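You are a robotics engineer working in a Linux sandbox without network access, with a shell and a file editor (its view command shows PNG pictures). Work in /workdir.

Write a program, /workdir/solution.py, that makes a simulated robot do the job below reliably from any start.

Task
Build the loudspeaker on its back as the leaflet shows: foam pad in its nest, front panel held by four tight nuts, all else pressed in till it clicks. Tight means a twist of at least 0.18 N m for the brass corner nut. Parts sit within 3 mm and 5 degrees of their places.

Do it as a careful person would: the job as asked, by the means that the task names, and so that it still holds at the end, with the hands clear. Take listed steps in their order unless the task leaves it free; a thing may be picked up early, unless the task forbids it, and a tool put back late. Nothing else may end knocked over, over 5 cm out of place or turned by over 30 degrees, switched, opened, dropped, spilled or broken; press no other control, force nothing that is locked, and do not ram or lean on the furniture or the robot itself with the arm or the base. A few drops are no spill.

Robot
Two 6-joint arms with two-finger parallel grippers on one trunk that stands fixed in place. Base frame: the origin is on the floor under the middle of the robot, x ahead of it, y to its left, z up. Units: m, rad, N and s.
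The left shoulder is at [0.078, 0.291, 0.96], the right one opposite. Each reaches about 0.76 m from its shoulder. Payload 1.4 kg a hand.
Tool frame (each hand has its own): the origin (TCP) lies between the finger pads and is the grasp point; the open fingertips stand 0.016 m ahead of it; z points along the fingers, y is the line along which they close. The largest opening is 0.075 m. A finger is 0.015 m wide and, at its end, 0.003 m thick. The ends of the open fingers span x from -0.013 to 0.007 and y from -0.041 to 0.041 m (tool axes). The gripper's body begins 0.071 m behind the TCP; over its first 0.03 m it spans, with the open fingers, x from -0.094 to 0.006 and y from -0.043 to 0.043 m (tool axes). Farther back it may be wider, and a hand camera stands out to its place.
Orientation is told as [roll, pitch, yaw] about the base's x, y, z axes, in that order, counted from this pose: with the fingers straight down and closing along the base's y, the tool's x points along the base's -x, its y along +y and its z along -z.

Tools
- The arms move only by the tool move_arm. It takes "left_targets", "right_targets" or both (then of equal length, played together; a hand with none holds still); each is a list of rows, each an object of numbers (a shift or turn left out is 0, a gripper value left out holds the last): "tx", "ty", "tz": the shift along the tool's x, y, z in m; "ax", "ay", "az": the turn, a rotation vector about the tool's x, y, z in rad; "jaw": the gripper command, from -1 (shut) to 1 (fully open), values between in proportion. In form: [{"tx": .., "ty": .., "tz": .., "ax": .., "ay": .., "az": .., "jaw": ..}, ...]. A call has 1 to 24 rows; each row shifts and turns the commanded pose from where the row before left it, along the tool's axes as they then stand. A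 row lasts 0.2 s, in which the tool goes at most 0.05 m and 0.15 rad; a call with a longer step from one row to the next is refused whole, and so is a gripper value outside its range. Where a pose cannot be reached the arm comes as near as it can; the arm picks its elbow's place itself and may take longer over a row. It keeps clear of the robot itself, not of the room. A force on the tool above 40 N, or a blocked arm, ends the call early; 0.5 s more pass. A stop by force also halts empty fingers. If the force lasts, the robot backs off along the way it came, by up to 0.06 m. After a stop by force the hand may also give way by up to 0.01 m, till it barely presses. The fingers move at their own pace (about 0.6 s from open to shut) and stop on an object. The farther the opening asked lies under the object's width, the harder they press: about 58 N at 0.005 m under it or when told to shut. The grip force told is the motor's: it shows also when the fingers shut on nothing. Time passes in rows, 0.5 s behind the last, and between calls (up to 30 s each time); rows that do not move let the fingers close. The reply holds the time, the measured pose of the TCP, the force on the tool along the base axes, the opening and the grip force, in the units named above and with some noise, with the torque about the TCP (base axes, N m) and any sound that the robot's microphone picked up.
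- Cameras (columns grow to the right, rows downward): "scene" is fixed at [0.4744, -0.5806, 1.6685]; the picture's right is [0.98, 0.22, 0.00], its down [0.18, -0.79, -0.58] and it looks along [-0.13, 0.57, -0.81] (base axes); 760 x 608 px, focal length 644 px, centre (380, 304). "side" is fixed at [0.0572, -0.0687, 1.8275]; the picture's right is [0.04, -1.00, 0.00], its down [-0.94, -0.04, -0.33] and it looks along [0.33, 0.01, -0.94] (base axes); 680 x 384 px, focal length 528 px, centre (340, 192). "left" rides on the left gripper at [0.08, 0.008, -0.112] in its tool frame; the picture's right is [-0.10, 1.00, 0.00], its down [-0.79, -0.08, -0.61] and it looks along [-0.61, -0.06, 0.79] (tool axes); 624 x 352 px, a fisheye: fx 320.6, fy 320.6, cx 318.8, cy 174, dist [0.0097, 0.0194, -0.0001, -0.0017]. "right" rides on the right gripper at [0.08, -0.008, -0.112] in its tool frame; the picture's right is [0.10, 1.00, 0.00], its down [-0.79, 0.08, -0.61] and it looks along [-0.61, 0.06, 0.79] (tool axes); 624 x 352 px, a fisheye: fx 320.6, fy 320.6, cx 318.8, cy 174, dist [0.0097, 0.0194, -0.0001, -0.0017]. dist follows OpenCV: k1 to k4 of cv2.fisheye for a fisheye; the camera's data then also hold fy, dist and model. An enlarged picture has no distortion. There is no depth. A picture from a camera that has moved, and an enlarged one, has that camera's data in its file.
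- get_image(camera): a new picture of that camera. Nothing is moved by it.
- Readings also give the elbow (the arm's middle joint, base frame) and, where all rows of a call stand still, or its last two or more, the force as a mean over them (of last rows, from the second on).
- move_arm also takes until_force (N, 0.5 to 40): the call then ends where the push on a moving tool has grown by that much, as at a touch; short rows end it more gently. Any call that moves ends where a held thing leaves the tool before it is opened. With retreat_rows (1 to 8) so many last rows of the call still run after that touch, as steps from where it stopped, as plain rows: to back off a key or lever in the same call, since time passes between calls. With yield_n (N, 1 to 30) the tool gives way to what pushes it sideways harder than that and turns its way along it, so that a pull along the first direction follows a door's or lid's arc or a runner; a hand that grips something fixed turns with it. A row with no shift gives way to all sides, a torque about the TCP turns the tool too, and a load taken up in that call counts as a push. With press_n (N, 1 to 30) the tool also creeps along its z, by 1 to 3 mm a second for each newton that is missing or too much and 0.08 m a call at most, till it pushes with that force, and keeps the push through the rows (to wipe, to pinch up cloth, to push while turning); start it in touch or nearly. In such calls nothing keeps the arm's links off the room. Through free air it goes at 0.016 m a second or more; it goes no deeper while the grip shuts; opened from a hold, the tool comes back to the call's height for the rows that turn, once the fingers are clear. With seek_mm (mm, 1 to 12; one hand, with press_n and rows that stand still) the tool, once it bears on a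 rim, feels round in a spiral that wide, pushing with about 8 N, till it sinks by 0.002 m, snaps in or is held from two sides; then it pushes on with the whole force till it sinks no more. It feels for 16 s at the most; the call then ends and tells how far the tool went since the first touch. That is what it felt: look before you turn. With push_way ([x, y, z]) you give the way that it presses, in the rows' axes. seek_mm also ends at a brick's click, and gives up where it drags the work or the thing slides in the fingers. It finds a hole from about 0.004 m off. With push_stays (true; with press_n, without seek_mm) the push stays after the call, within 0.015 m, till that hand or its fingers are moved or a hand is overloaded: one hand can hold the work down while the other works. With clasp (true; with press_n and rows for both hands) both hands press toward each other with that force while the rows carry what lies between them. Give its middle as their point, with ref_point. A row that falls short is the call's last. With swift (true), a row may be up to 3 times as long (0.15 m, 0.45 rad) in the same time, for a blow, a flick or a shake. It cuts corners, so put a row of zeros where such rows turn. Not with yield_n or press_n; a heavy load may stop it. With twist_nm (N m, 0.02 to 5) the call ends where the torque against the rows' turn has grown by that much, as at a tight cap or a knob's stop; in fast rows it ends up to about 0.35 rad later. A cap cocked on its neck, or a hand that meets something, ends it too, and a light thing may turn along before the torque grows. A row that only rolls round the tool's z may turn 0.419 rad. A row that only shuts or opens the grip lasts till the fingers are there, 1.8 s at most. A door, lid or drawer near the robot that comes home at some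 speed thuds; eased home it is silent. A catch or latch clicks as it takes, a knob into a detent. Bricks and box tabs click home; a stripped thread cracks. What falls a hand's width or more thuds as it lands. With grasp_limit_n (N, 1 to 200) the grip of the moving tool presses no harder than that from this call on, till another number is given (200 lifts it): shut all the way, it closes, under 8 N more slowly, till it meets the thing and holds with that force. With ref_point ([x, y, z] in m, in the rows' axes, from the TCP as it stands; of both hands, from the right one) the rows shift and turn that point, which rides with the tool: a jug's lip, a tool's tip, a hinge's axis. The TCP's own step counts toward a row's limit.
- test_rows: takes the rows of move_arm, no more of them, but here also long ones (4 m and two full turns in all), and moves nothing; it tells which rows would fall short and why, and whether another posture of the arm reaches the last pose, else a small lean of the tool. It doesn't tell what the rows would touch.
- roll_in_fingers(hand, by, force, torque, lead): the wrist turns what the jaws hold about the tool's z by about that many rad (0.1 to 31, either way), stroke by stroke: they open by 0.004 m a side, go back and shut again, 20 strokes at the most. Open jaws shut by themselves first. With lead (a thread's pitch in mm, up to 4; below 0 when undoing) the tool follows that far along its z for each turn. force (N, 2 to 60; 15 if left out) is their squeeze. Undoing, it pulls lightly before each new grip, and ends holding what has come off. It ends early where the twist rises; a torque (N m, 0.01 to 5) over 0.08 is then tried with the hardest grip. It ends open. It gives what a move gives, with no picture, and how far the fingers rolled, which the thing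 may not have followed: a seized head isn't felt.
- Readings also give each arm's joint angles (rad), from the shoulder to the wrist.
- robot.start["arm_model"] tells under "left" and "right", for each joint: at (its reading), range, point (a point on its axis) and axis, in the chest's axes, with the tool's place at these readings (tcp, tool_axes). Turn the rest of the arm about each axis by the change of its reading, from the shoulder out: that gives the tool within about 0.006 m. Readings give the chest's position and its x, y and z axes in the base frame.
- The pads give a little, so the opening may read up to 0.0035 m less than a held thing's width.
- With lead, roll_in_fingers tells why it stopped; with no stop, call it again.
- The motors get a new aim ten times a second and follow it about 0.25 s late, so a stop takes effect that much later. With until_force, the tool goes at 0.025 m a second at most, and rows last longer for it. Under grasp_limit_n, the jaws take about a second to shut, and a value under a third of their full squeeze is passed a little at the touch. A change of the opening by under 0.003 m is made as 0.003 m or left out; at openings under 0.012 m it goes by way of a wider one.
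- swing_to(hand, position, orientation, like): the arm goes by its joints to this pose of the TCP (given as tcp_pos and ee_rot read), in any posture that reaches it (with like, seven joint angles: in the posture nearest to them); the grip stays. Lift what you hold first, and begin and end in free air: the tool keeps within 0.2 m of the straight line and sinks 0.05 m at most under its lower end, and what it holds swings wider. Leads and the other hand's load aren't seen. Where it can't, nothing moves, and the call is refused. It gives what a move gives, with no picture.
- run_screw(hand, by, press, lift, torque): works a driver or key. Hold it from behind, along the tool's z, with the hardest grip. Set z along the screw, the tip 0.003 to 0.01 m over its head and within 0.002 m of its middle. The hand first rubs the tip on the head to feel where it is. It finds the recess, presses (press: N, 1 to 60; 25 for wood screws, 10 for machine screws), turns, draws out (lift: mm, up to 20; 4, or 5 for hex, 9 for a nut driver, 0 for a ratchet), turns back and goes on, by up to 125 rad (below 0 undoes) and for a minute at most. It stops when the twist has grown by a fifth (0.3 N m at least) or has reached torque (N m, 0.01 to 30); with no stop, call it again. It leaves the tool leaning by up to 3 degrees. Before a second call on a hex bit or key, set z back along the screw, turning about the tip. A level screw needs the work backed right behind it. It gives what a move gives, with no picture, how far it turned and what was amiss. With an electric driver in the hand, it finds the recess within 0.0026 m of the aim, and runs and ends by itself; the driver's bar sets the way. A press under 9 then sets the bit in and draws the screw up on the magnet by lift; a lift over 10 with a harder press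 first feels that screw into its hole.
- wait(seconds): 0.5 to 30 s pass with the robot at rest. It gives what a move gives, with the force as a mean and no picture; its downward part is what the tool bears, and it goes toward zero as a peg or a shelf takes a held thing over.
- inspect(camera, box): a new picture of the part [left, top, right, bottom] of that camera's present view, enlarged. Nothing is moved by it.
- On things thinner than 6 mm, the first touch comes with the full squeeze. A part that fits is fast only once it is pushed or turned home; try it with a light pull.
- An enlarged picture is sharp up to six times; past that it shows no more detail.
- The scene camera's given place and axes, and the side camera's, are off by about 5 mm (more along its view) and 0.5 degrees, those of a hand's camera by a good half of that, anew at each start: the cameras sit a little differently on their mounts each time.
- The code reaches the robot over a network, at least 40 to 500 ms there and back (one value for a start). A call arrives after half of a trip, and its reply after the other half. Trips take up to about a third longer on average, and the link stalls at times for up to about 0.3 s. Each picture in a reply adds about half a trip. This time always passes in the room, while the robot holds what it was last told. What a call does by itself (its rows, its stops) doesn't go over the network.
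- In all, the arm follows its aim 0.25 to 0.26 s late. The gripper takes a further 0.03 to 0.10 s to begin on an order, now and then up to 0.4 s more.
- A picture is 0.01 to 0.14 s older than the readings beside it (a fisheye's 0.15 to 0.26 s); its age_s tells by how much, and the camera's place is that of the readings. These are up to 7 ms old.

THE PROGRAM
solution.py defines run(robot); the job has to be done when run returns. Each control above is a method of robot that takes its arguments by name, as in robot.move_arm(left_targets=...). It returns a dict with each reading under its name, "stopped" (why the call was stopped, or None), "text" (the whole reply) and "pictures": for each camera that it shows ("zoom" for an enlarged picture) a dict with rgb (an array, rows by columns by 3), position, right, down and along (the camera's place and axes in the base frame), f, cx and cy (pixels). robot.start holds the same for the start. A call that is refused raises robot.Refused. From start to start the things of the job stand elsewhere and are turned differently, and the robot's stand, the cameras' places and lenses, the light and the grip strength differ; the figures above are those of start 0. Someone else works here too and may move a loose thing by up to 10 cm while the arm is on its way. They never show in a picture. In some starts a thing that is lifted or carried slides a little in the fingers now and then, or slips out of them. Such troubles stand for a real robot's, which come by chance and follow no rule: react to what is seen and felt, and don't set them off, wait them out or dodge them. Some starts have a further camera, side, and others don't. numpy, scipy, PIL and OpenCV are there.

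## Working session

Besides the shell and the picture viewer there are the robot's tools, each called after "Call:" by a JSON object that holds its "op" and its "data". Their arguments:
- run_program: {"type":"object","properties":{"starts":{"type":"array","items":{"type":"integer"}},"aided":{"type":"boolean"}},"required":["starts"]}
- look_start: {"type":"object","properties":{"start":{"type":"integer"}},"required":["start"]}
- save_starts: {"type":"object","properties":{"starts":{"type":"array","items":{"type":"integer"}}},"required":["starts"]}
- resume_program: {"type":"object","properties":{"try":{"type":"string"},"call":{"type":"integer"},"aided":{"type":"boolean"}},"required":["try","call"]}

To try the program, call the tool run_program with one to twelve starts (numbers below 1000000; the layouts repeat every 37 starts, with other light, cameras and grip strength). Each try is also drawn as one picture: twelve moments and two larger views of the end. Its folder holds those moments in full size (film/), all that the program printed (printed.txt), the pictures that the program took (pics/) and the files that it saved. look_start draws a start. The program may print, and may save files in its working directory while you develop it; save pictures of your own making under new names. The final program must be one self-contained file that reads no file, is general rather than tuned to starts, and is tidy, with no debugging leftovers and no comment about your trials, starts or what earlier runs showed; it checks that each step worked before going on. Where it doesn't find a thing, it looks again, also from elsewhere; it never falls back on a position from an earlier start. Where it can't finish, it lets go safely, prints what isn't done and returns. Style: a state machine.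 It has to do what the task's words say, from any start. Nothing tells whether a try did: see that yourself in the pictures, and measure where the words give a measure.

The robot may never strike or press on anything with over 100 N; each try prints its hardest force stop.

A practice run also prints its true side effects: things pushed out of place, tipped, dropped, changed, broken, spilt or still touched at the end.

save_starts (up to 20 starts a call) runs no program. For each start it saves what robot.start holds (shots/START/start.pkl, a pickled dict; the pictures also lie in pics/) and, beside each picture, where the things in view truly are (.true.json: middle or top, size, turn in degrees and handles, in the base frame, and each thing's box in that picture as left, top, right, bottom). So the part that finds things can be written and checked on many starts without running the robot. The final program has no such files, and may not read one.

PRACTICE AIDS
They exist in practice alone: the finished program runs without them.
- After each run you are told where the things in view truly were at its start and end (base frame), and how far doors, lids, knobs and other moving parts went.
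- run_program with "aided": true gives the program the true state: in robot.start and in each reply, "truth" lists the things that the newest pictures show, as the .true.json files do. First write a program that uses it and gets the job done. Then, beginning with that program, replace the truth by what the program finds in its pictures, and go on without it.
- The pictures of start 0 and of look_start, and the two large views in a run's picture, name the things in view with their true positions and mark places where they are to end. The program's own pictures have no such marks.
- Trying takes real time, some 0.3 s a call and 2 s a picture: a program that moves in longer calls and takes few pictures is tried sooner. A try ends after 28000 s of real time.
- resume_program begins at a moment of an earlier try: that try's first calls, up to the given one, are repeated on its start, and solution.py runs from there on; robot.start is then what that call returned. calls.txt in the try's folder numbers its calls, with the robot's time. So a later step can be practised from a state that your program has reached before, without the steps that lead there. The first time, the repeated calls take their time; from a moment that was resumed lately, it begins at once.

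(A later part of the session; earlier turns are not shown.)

View /workdir/view/m.png

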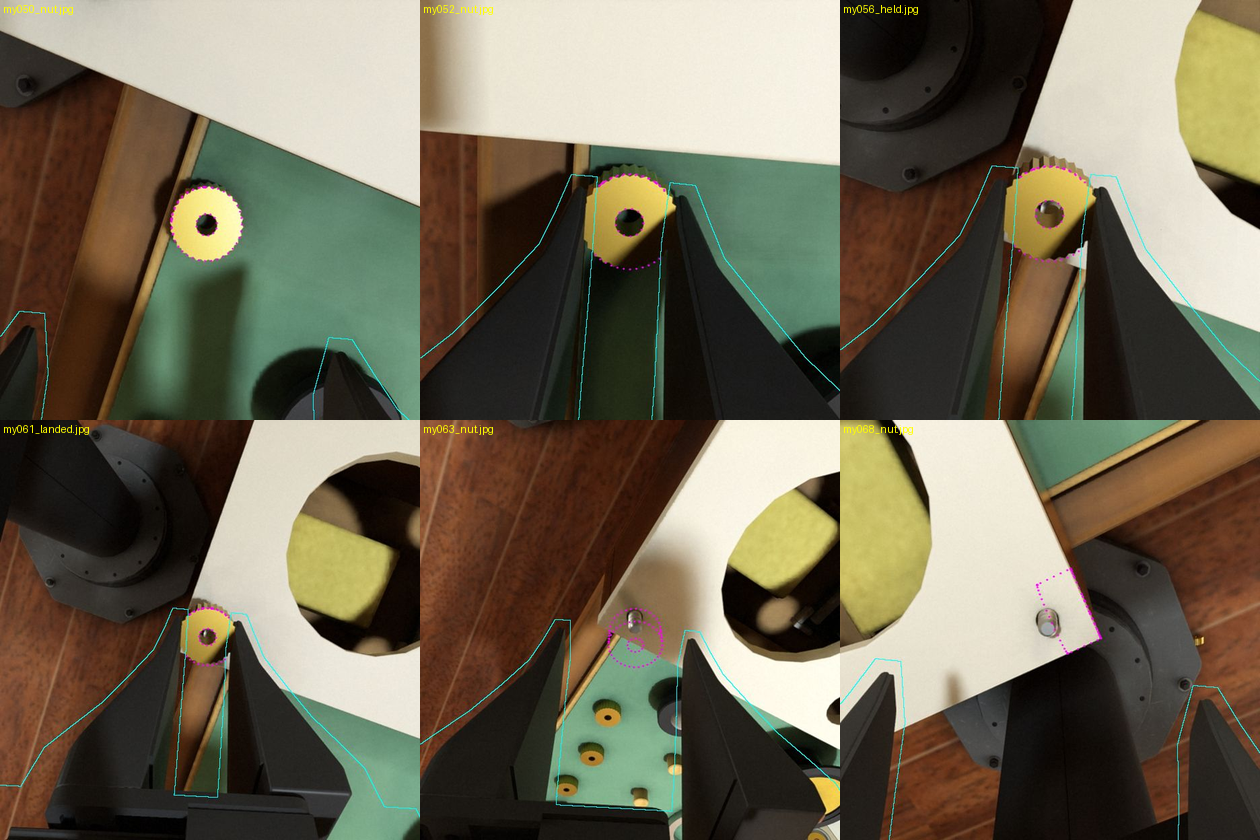

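```bash
cd /workdir; ls; wc -l src/*; cat solution.py
```

```text
build.py
dev
pics
runs
shots
solution.py
src
src_043
src_044
start0
tools_sum.py
view
   134 src/10_math.py
   310 src/20_vision.py
   148 src/30_models.py
   453 src/40_arm.py
   247 src/50_scene.py
   230 src/55_find.py
   269 src/60_plan.py
   251 src/65_bench.py
   524 src/70_builder.py
     4 src/90_main.py
  2570 total
import sys,os; sys.path.insert(0,'/workdir/dev')
import tumble,harness
def run(robot):
    if os.getcwd().endswith('start79'): tumble.main(robot,[('nut',[(0,90,0),(0,165,0)]),('crossover',[(0,90,0),(0,170,0)])],(0,3,4))
    else: harness.main(robot,limit=22,stop=lambda b,s:harness.G.time>3800)
```

```bash
cd /workdir; cat src/70_builder.py src/90_main.py
```

```text
# ---------------------------------------------------------------- the state machine

State = Enum("State", "SURVEY CHOOSE SLIDE SEARCH LOOK PLAN PICK SET_DOWN INSERT CHECK PRESS STANCE SCREW TIGHTEN "
                      "RECOVER FINISH DONE")
MAX_TROUBLES, MAX_STATES = 14, 200
PRESS_FORCES = (4, 9, 15, 21, 27, 32)
RUNNING_GRIP, SEATING_TWIST, TIGHT_TWIST = 14, 0.15, 0.42
BRINK = 0.125
FREE_THREAD, PITCH, NUT_STIFFNESS = 0.006, 0.001, 2.5


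class Step:
    """A step of the leaflet, and how it has gone so far."""

    def __init__(self, name, seat):
        self.name, self.seat = name, shift(np.array(seat) * MM)
        self.troubles = self.states = self.slides = self.searches = self.presses = self.deliveries = 0
        self.strokes = self.false_stops = 0
        self.clicks, self.last_seen, self.stroke, self.unconfirmed = None, None, None, False


class Builder:
    """Each state is a method that does one thing, checks it and returns the next state."""

    def __init__(self, robot):
        self.bench, self.steps = Bench(robot), [Step(*step) for step in LEAFLET]
        self.thing = self.move = self.trouble = None
        self.final = self.aside = self.surveyed = False
        self.state, self.rescues = None, 0

    @property
    def scene(self):
        return self.bench.scene

    @property
    def step(self):
        return self.steps[0]

    @property
    def seat(self):
        return self.scene.cabinet.T @ self.step.seat

    @property
    def height(self):
        """How far the part is above its seat."""
        return (self.thing.T - self.seat)[2, 3]

    @property
    def off_axis(self):
        return np.linalg.norm((self.thing.middle - self.seat[:3, 3])[:2])

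    @property
    def clicked(self):
        return self.thing.kind.clicks and self.step.clicks is not None and self.bench.link.clicks > self.step.clicks

    def run(self, state=State.SURVEY):
        while state is not State.DONE:
            try:
                state = self.enter(state)
            except Exception as trouble:
                self.trouble, state = trouble, State.RECOVER
                self.step.troubles += 1

    def enter(self, state):
        if self.steps:
            self.step.states += 1
            if self.step.states > MAX_STATES or self.step.troubles > MAX_TROUBLES:
                state = State.FINISH
        if state is not State.RECOVER:
            self.state = state
        return getattr(self, state.name.lower())()

    def survey(self):
        """Finds the board, learns where the hands truly are, and finds the parts."""
        self.bench.find_board()
        views = self.bench.calibrate()
        self.bench.find_trunk(views)
        self.bench.take_stock(views + self.bench.tiles(), [step.name for step in self.steps])
        self.surveyed = True
        return State.CHOOSE

    def choose(self):
        """Takes up the leaflet's next step with the handiest part for it; first stands up a tube that could roll off."""
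        if not self.steps:
            return State.FINISH
        for thing in self.scene.loose("tube"):
            if self.rescues < 3 and thing.T[2, 2] < 0.9 and (thing.middle - self.scene.board[:3, 3])[0] < -BRINK:
                self.rescues += 1
                return self.put_aside(thing)
        if self.step.slides < 3 and self.slide_wanted().any():
            blockers = in_the_way(self.scene, self.slide_wanted())
            if not blockers:
                return State.SLIDE
            if self.step.name in ("nut", "woofer"):
                self.step.slides += 1
                return self.put_aside(blockers[0])
        things = self.scene.loose(self.step.name)
        if not things:
            return State.SEARCH
        self.thing = min(things, key=lambda thing: thing.failures + np.linalg.norm(thing.middle - self.seat[:3, 3]))
        self.aside = False
        return State.LOOK

    def put_aside(self, thing):
        self.thing, self.aside = thing, True
        return State.LOOK

    def slide_wanted(self):
        """The cabinet is drawn near for the fine work, and goes back while a finger still fits into the woofer's hole.

        It gives way to a part that cannot be taken from before it.
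        """
        scene, along, least = self.scene, self.scene.cabinet.T[:3, 0], 0.03
        goal = scene.board[:3, 3] if self.step.name == "woofer" else berth(scene, self.bench.arms)
        if any(thing.failures and scene.hemmed_in(thing) for thing in scene.loose(self.step.name)):
            goal, least = moved(scene.board, 0.03 * X), 0.012
        length = along @ (goal - scene.cabinet.T[:3, 3])
        return along * length * (abs(length) > least and self.step.name != "ring")

    def slide(self):
        """Sets the fingers astride the cabinet's near end and drags it along."""
        bench, scene, move, planned = self.bench, self.scene, self.slide_wanted(), self.scene.cabinet.T
        self.step.slides += 1
        arm, stand, slack = plan_slide(scene, bench.arms, move)
        bench.travel(arm, shift(0, 0, PICK_LIFT) @ stand.T, stand.opening)
        T = bench.sight_cabinet(arm, stand.T[:3, 3]) @ inv(planned) @ stand.T
        arm.arrive(T)
        start, way, end, force = scene.cabinet.T, unit(move), slack + np.linalg.norm(move), 2.0
        for length in np.r_[np.arange(slack, end, 0.008), end, end]:
            force = arm.haul(shift(length * way) @ T, way, force)
            gone = way * max((arm.T - T)[:3, 3] @ way - slack, 0)
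            scene.move_assembly(shift(gone) @ start)
        arm.relax()
        arm.glide(shift(gone) @ T, pace=0.3)
        arm.rise(PICK_LIFT)
        bench.sight_cabinet(arm, arm.T[:3, 3])
        return State.CHOOSE

    def search(self):
        """Looks what has gone where: round the place of the last trouble, and next time all over the table."""
        bench, step = self.bench, self.step
        step.searches += 1
        if step.last_seen is not None and step.searches % 3:
            views = bench.views_round(step.last_seen)
        else:
            views = [view for arm in bench.arms for view in bench.outlooks(arm)]
            step.troubles += 2
            if step.searches > 4:
                bench.mirages.clear()
        step.last_seen = None
        bench.take_stock(views + bench.tiles(), [step.name for step in self.steps])
        return State.CHOOSE

    def look(self):
        """Finds how the part lies; of the capacitor also which end is the silver one."""
        bench, thing = self.bench, self.thing
        bench.review_cabinet()
        if thing.misses > 2 or not (bench.examine(thing) or bench.examine(thing, unit(Z + np.cross(Z, bench.arm.T[:3, 0])))):
            self.scene.things.remove(thing)
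            bench.mirages.append((thing.kind, thing.middle))
            self.step.last_seen = thing.middle
            return State.SEARCH
        if thing.kind.name == "capacitor":
            near = thing.T[:3, 2] * np.sign(thing.T[:3, 2] @ (bench.arm.chain.base - thing.middle))
            for end in (near, -near):
                if abs(thing.up) < 0.7:
                    with suppress(NoWay):
                        bench.sight_resting(bench.face(thing, unit(end + 0.5 * Z)), thing)
        on_stud = thing.kind.name == self.step.name == "nut" and self.off_axis < 0.004 and self.height < FREE_THREAD + 0.003
        return State.STANCE if on_stud and self.scene.panel.seated else State.PLAN

    def plan(self):
        """Plans the part's next move. If there is none, another part is tried, or a neighbour is put aside."""
        thing = self.thing
        self.step.deliveries, self.step.presses, self.step.clicks = 0, 0, None
        if thing.up < 0:
            thing.flip()
        try:
            self.move, self.final = plan_move(self.scene, self.bench.arms, thing, None if self.aside else self.seat)
        except NoWay as trouble:
            thing.failures += 1
            self.trouble, self.step.troubles = trouble, self.step.troubles + 1
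            near = [other for other in self.scene.things if not other.seated and other.failures < thing.failures
                    and other is not self.scene.panel and np.linalg.norm(other.middle - thing.middle) < other.kind.reach + 0.07]
            if self.aside or not near or any(other.failures < thing.failures for other in self.scene.loose(self.step.name)):
                return State.CHOOSE
            return self.put_aside(min(near, key=lambda other: np.linalg.norm(other.middle - thing.middle)))
        return State.PICK

    def pick(self):
        """Looks once more from just above the part, grips it and lifts it."""
        bench, thing, move, planned = self.bench, self.thing, self.move, self.thing.T
        arm, kind = move.arm, thing.kind
        bench.travel(arm, shift(0, 0, PICK_LIFT) @ move.pick.T, move.pick.opening)
        self.step.unconfirmed = not bench.sight_resting(arm, thing) and not self.step.unconfirmed
        T = bench.goal = thing.T @ inv(planned) @ move.pick.T
        change = gap(move.pick.T, T)
        if self.step.unconfirmed:
            thing.misses += 1
            return State.LOOK
        if np.linalg.norm(change[:3]) > 0.005 or np.linalg.norm(change[3:]) > 10 * DEG or thing.up < 0:
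            return State.PLAN
        arm.glide(shift(0, 0, 0.012) @ T)
        arm.arrive(T)
        arm.trim(np.zeros(3), T[:3, 3], 0.0012, tries=3)
        arm.set_opening(0, grasp_limit_n=kind.grip)
        if not move.width - (0.022 if kind.soft else 0.005) < arm.opening < move.width + 0.007:
            thing.misses += 1
            raise Lost(f"the fingers missed the {kind.name}")
        thing.T = pinched(thing, move.G, arm.T)
        if not kind.soft:
            bench.sight_resting(arm, thing, tilt=0.02)
        arm.held, arm.H, arm.calibration.load = thing, inv(arm.T) @ thing.T, kind.weight
        arm.rise(PICK_LIFT)
        self.check_hold()
        return State.INSERT if self.final else State.SET_DOWN

    def check_hold(self):
        if self.move.arm.opening < 0.5 * self.move.width:
            raise Trouble(f"the {self.thing.kind.name} has slipped out of the fingers")

    def hand_for(self, T):
        """The hand's pose, as near as may be to the planned one, that puts the held part at T."""
        kind, H, planned = self.thing.kind, self.move.arm.H, self.move.place.T
        if kind.turns:
            return min(T @ kind.spins() @ inv(H), key=lambda hand: np.linalg.norm(gap(hand, planned)[3:]))
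        R = swing((planned @ H)[:3, 2], T[:3, 2]) @ planned[:3, :3]
        return pose(R, moved(T, kind.middle) - R @ moved(H, kind.middle))

    def let_go(self):
        arm = self.move.arm
        arm.calibration.load = 0.0
        arm.relax()
        self.thing.T, arm.held = arm.T @ arm.H, None
        arm.set_opening(self.move.place.opening, grasp_limit_n=200)
        arm.rise(0.03)

    def set_down(self):
        """Puts the part down, to take it anew or to have it out of the way."""
        arm, kind, place = self.move.arm, self.thing.kind, self.move.place.T @ inv(self.move.G)
        self.bench.travel(arm, shift(0, 0, 0.02) @ self.hand_for(place))
        self.check_hold()
        self.bench.sight_held(arm)
        arm.glide(shift(0, 0, 0.005) @ self.hand_for(place))
        arm.glide(shift(0, 0, -0.002) @ self.hand_for(place), pace=0.15, free=False)
        for _ in range(2):
            height = (moved(arm.T @ arm.H, kind.middle) - moved(place, kind.middle))[2]
            if height > 0.0015:
                arm.lower(arm.H[:3, 3], height + 0.001)
        if height > 0.004:
            arm.barred.append(self.bench.goal)
        self.let_go()
        self.thing.T = shift(0, 0, (moved(place, kind.middle) - self.thing.middle)[2]) @ self.thing.T
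        return State.CHOOSE if self.aside else State.LOOK

    def insert(self):
        """Lines the held part up with its seat by sight, works it in and presses it home."""
        bench, step, kind, arm = self.bench, self.step, self.thing.kind, self.move.arm
        step.deliveries += 1
        bench.travel(arm, self.hand_for(shift(0, 0, kind.entry + kind.hover) @ self.seat))
        self.check_hold()
        seat = self.sight_seat(arm)
        if kind.name == "nut":
            step.seat = bench.sight_stud(arm, step.seat)
        arm.glide(self.hand_for(shift(0, 0, kind.entry + 0.004) @ seat), pace=0.3)
        seat, step.clicks = self.sight_seat(arm), bench.link.clicks
        (self.peck_in if kind.reach < 0.02 else self.rub_in)(arm, seat)
        if kind.name != "nut":
            self.send_home(arm, seat)
        self.let_go()
        return State.STANCE if kind.name == "nut" else State.CHECK

    def rub_in(self, arm, seat):
        """Sets a large part down on the rim of its seat, and rubs it in."""
        kind, tip = self.thing.kind, arm.H[:3, 3]
        arm.trim(tip, seat[:3, 3] + kind.entry * Z, 0.0005, self.hand_for(seat)[:3, :3] if kind.turns else None, (0.002, 0.006))
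        arm.lower(tip, moved(arm.T, tip)[2] - seat[2, 3] - max(kind.entry - 0.0045, -0.0005))
        self.work_in(seat, max(kind.entry - 0.0035, 0.0035 if kind.short else 0.002), 24)

    def peck_in(self, arm, seat):
        """Sets a small part down on its seat, sees how far off it is, and sets it down anew till it drops in."""
        kind, tip, entry = self.thing.kind, arm.H[:3, 3], self.thing.kind.entry
        q, move, sight = arm.q, seat[:3, 3] + entry * Z - moved(arm.T, tip), unit(seat[:3, 3] - moved(arm.T, arm.eye))
        doubts = np.array([unit(np.cross(Z, sight)), unit(sight * [1, 1, 0]) / max(-sight[2], 0.4)])
        doubts *= 0.0003 if kind.name == "nut" else 0.0009
        unseen, heights = 0, [0.0]
        for count in range(14):
            q = q + arm.fine_step(tip, move, None)[0]
            arm.touch_down(q, tip)
            off, seen = self.bench.sight_landing(arm, self.step.seat[:3, 3] + entry * Z)
            if np.linalg.norm((moved(arm.T, tip) - seat[:3, 3])[:2]) > 0.008:
                break
            if off[2] < min(max(heights[-3:]) - 0.0022, -0.0028):
                return
            heights.append(off[2])
            unseen = 0 if seen else unseen + 1
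            if unseen > 1 and kind.name == "nut":
                self.step.deliveries += 2
                raise Trouble("the nut has turned in the fingers")
            wish = np.sqrt(max(count - 2, 0) / 2) * np.array([np.cos(2.4 * count), np.sin(2.4 * count)]) @ doubts
            move = (wish - off) * [1, 1, 0]
            move = unit(move) * (min(0.7 * np.linalg.norm(move), 0.002) if count else min(np.linalg.norm(move), 0.004))
        raise Trouble(f"the {kind.name} does not go in")

    def send_home(self, arm, seat):
        kind = self.thing.kind
        arm.glide(self.hand_for(shift(0, 0, kind.short) @ seat), pace=0.15, free=False)
        self.work_in(seat, kind.short + 0.0025, 12)
        if not kind.short:
            self.bear_on(arm, arm.H[:3, 3], PRESS_FORCES if kind.clicks else (3,))

    def sight_seat(self, arm):
        if arm.held:
            self.bench.sight_held(arm)
        return self.bench.sight_cabinet(arm, self.seat[:3, 3]) @ self.step.seat

    def work_in(self, seat, height, rubs):
        """Rubs the held part to and fro over its seat, in a widening spiral, till it has sunk to that height."""
        arm, kind, tip, drag = self.move.arm, self.thing.kind, self.move.arm.H[:3, 3], 0.2
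        for count in range(rubs):
            here = moved(arm.T, tip)
            if here[2] - seat[2, 3] < height or self.clicked:
                return
            move = (seat[:3, 3] - here + turn(Z * 2.4 * count) @ X * 0.0005 * np.sqrt(count)) * [1, 1, 0]
            move += 0.001 * unit(move)
            angle = gap(arm.T, self.hand_for(seat))[5] + 0.0004 / kind.reach * (count % 3 - 1) if kind.turns else None
            force = 2 + kind.weight / 3 + count % 4 // 3 * 2
            arm.rub(tip, move, angle, force, drag * force)
            drag = np.clip(drag + 50 * (here + move - moved(arm.T, tip)) @ unit(move), 0, 0.8)
        raise Trouble(f"the {kind.name} does not go in")

    def bear_on(self, arm, point, forces):
        """Pushes down harder and harder, till the part clicks or the hand slides off."""
        start = moved(arm.T, point)
        for force in forces:
            if self.clicked or np.linalg.norm(moved(arm.T, point) - start) > 0.007 + self.thing.kind.short + 0.0007 * force:
                break
            arm.push(point, force)
        arm.relax()

    def check(self):
        """A click tells that the part is home; without one, it is looked at."""
        bench, thing, kind = self.bench, self.thing, self.thing.kind
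        if self.clicked:
            return self.done()
        arm, on_studs = bench.face(thing), thing is self.scene.panel
        seat = self.seat if on_studs else self.sight_seat(arm)
        if not bench.sight_resting(arm, thing, lift=0.003, tilt=0.03, perhaps=seat):
            return State.LOOK
        aside, above = np.linalg.norm((thing.middle - moved(seat, kind.middle))[:2]), thing.T[2, 3] - seat[2, 3]
        turned = min(np.linalg.norm(gap(T, thing.T)[3:]) for T in seat @ kind.spins()) if kind.turns else tilt_of(thing.T)
        aside -= 0.003 * on_studs
        if not kind.clicks and aside < 0.0025 and above < 0.0025 and turned < 3.5 * DEG and tilt_of(thing.T) < 0.003 / kind.reach:
            return self.done()
        pressable = aside < 0.004 and above < kind.entry + 0.002 and turned < 15 * DEG and thing.up >= 0
        return State.PRESS if pressable and self.step.presses < 3 else State.PLAN

    def press(self):
        """Presses the part home with the fingertips."""
        thing, kind, before = self.thing, self.thing.kind, self.thing.T
        self.step.presses += 1
        arm, T = plan_press(self.scene, self.bench.arms, thing)
        self.bench.travel(arm, shift(0, 0, 0.015) @ T, kind.press.opening)
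        if not self.bench.sight_resting(arm, thing) and self.step.presses > 2:
            return State.LOOK
        T = shift((thing.T - before)[:3, 3]) @ T
        arm.arrive(shift(0, 0, 0.004) @ T)
        arm.trim(FINGERTIP, moved(T, FINGERTIP), 0.0008, above=(0.002, 0.004), tries=3)
        arm.glide(shift(0, 0, min(self.seat[2, 3] - thing.T[2, 3], 0)) @ T, pace=0.15, free=False)
        self.bear_on(arm, FINGERTIP, PRESS_FORCES if kind.clicks else (3, 6))
        arm.rise(0.03)
        return State.CHECK

    def done(self):
        self.thing.T, self.thing.seated = self.seat, True
        self.steps.pop(0)
        return State.CHOOSE

    def put_nut(self, height):
        self.thing.T = shift(0, 0, height) @ self.seat

    def sight_nut(self, arm):
        """Where the nut's seat is as this arm sees it, and how high the nut stands above it if it can be made out."""
        nut, height, view = self.thing, self.height, arm.look("normal", at=self.thing.middle)
        seat = self.bench.sight_cabinet(arm, self.seat[:3, 3], view) @ self.step.seat
        self.put_nut(height)
        found = refine([view], nut.kind, shift(0, 0, height) @ seat, self.scene.parts(nut), 0.0005, 0.003)
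        return seat[:3, 3], (found.T - seat)[2, 3] if found.score > SEEN else None

    def stance(self):
        """Plans the strokes on a nut, and tries one over it to see how the hand's place errs with its heading."""
        nut, step, sightings = self.thing, self.step, []
        self.put_nut(max(self.height, 0))
        stroke = plan_stroke(self.scene, self.bench.arms, nut, self.seat)
        for heading in (stroke.last, stroke.middle, stroke.first):
            self.bench.travel(stroke.arm, on_nut(stroke, nut.T[:3, 3] + 0.01 * Z, heading), NUT_OPENING)
            sightings.append(self.sight_nut(stroke.arm))
        seats, heights = np.array([seat for seat, _ in sightings]), [height for _, height in sightings if height is not None]
        if heights:
            self.put_nut(np.median(heights))
        elif not step.strokes:
            raise Lost("the nut is not on its stud")
        step.stroke = stroke._replace(seat=self.seat[:3, 3], drift=seats - seats[-1])
        return State.SCREW if self.height < FREE_THREAD + 0.003 or step.strokes > 3 else State.PLAN

    def to_nut(self, heading):
        """Has the open fingers stand round the nut at a heading."""
        stroke = self.step.stroke
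        T = on_nut(stroke, self.seat[:3, 3] + max(self.height, 0) * Z, heading)
        miss = gap(stroke.arm.T, T)
        if np.linalg.norm(miss[:3]) > 0.009 or np.linalg.norm(miss[3:]) > 0.2:
            self.bench.travel(stroke.arm, shift(0, 0, 0.008) @ T, NUT_OPENING)
            stroke.arm.arrive(T)

    def grip_nut(self, base, heading, grip):
        nut, arm = self.thing, self.step.stroke.arm
        arm.trim(np.zeros(3), on_nut(self.step.stroke, base, heading)[:3, 3], 0.0012, tries=3)
        arm.set_opening(0.013, grasp_limit_n=grip)
        nut.misses = 0 if 0.017 < arm.opening < 0.026 else nut.misses + 1
        if nut.misses:
            raise (Trouble if nut.misses == 1 else Lost)("the fingers missed the nut")

    def off_nut(self, arm):
        arm.relax()
        arm.set_opening(NUT_OPENING)
        arm.rise(0.022)

    def screw(self):
        """Runs the nut down by one stroke with a light grip, and feels whether it bears on the panel."""
        step, stroke, arm, height = self.step, self.step.stroke, self.step.stroke.arm, self.height
        self.to_nut(stroke.first)
        base = self.sight_seat(arm)[:3, 3] + max(height, 0) * Z
        self.put_nut(height)
        if np.linalg.norm(self.seat[:3, 3] - stroke.seat) > 0.005:
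            return State.STANCE
        self.grip_nut(base, stroke.first, RUNNING_GRIP)
        twist = SEATING_TWIST + 0.04 * step.false_stops
        try:
            arm.play(arm.sweep(nut_arc(stroke, base, stroke.first, stroke.last), push=2 if height > 0.004 else 0.5),
                     pace=2.5, swift=True, twist_nm=twist)
            bears = arm.torque[2] > twist or height < -0.0007
        except OutOfReach:
            raise
        except Stopped:
            bears = True
        heading = heading_of(arm.T, stroke.middle)
        self.put_nut(height - (stroke.first - heading) / (2 * np.pi) * PITCH)
        step.strokes += 1
        if bears:
            self.off_nut(arm)
            return State.TIGHTEN
        back = arm.sweep(nut_arc(stroke, base, heading, stroke.first, hop=0.004))
        arm.play([arm.q + arm.lead(STILL)] + back, rest=2, pace=2.5, opening=NUT_OPENING, swift=True)
        return State.SCREW

    def tighten(self):
        """Turns the nut on in small steps with the full grip, till it stands the twist."""
        stroke, arm = self.step.stroke, self.step.stroke.arm
        heading, twist = min(stroke.first, stroke.middle + 50 * DEG), 0.0
        self.step.false_stops += 1
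        self.to_nut(heading)
        seat, height = self.sight_nut(arm)
        self.put_nut(max(self.height if height is None else height, 0))
        if height is not None and height > 0.0035:
            return State.SCREW
        base = seat - drift_at(stroke, heading)
        self.grip_nut(base, heading, 200)
        grip = inv(on_nut(stroke, base, heading)) @ arm.T
        while twist < TIGHT_TWIST and heading > stroke.last:
            step = np.clip((TIGHT_TWIST + 0.05 - twist) / NUT_STIFFNESS, 2 * DEG, 10 * DEG)
            arm.play(arm.sweep(on_nut(stroke, base, heading - step * np.array([0, 1])) @ grip)[1:], rest=2, pace=0.6)
            heading, twist = heading - step, arm.torque[2]
        holds = twist >= TIGHT_TWIST and arm.opening > 0.017
        self.off_nut(arm)
        return self.done() if holds else State.TIGHTEN if twist > SEATING_TWIST else State.SCREW

    def recover(self):
        """Backs the hand off after a trouble, and finds the state to go on from."""
        bench, arm, trouble, step = self.bench, self.bench.arm, self.trouble, self.step
        print(f"{step.name}: {trouble}")
        arm.read(bench.link("wait", seconds=1))
        if isinstance(trouble, OutOfReach):
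            arm.barred.append(bench.goal)
        if arm.held:
            arm.set_opening(0)
        if arm.held and (self.clicked or arm.opening < 0.5 * self.move.width):
            arm.held.T = self.scene.dropped(arm.held.kind, arm.T @ arm.H)
            arm.held, arm.calibration.load = None, 0.0
        arm.relax()
        if not arm.held:
            arm.set_opening(arm.opening + 0.012, grasp_limit_n=200)
        arm.rise(0.03)
        if not self.surveyed:
            step.troubles += 3
            return State.SURVEY
        if arm.held:
            if not self.final or step.deliveries > 2 or isinstance(trouble, OutOfReach):
                self.move, self.final = self.move._replace(place=self.move.pick), False
            return State.INSERT if self.final else State.SET_DOWN
        if self.thing not in self.scene.things or self.thing.seated:
            return State.CHOOSE
        if step.clicks is not None and self.off_axis < 0.005 and not isinstance(trouble, Lost):
            return State.STANCE if step.name == "nut" else State.CHECK
        if self.state in (State.LOOK, State.PICK, State.SET_DOWN) and isinstance(trouble, (Stopped, Lost)):
            step.last_seen = self.thing.middle
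            return State.SEARCH
        return State.LOOK

    def finish(self):
        """Lets go of what is still held, takes the hands clear and tells what is not done."""
        for arm in self.bench.arms:
            with suppress(Exception):
                if arm.held:
                    self.move = self.move._replace(place=self.move.pick)
                    self.set_down()
            with suppress(Exception):
                self.bench.park(arm)
        if self.steps:
            print(f"Not done: {', '.join(step.name for step in self.steps)} ({self.trouble})")
        else:
            print("The loudspeaker is built.")
        return State.DONE


def run(robot):
    Builder(robot).run()
```

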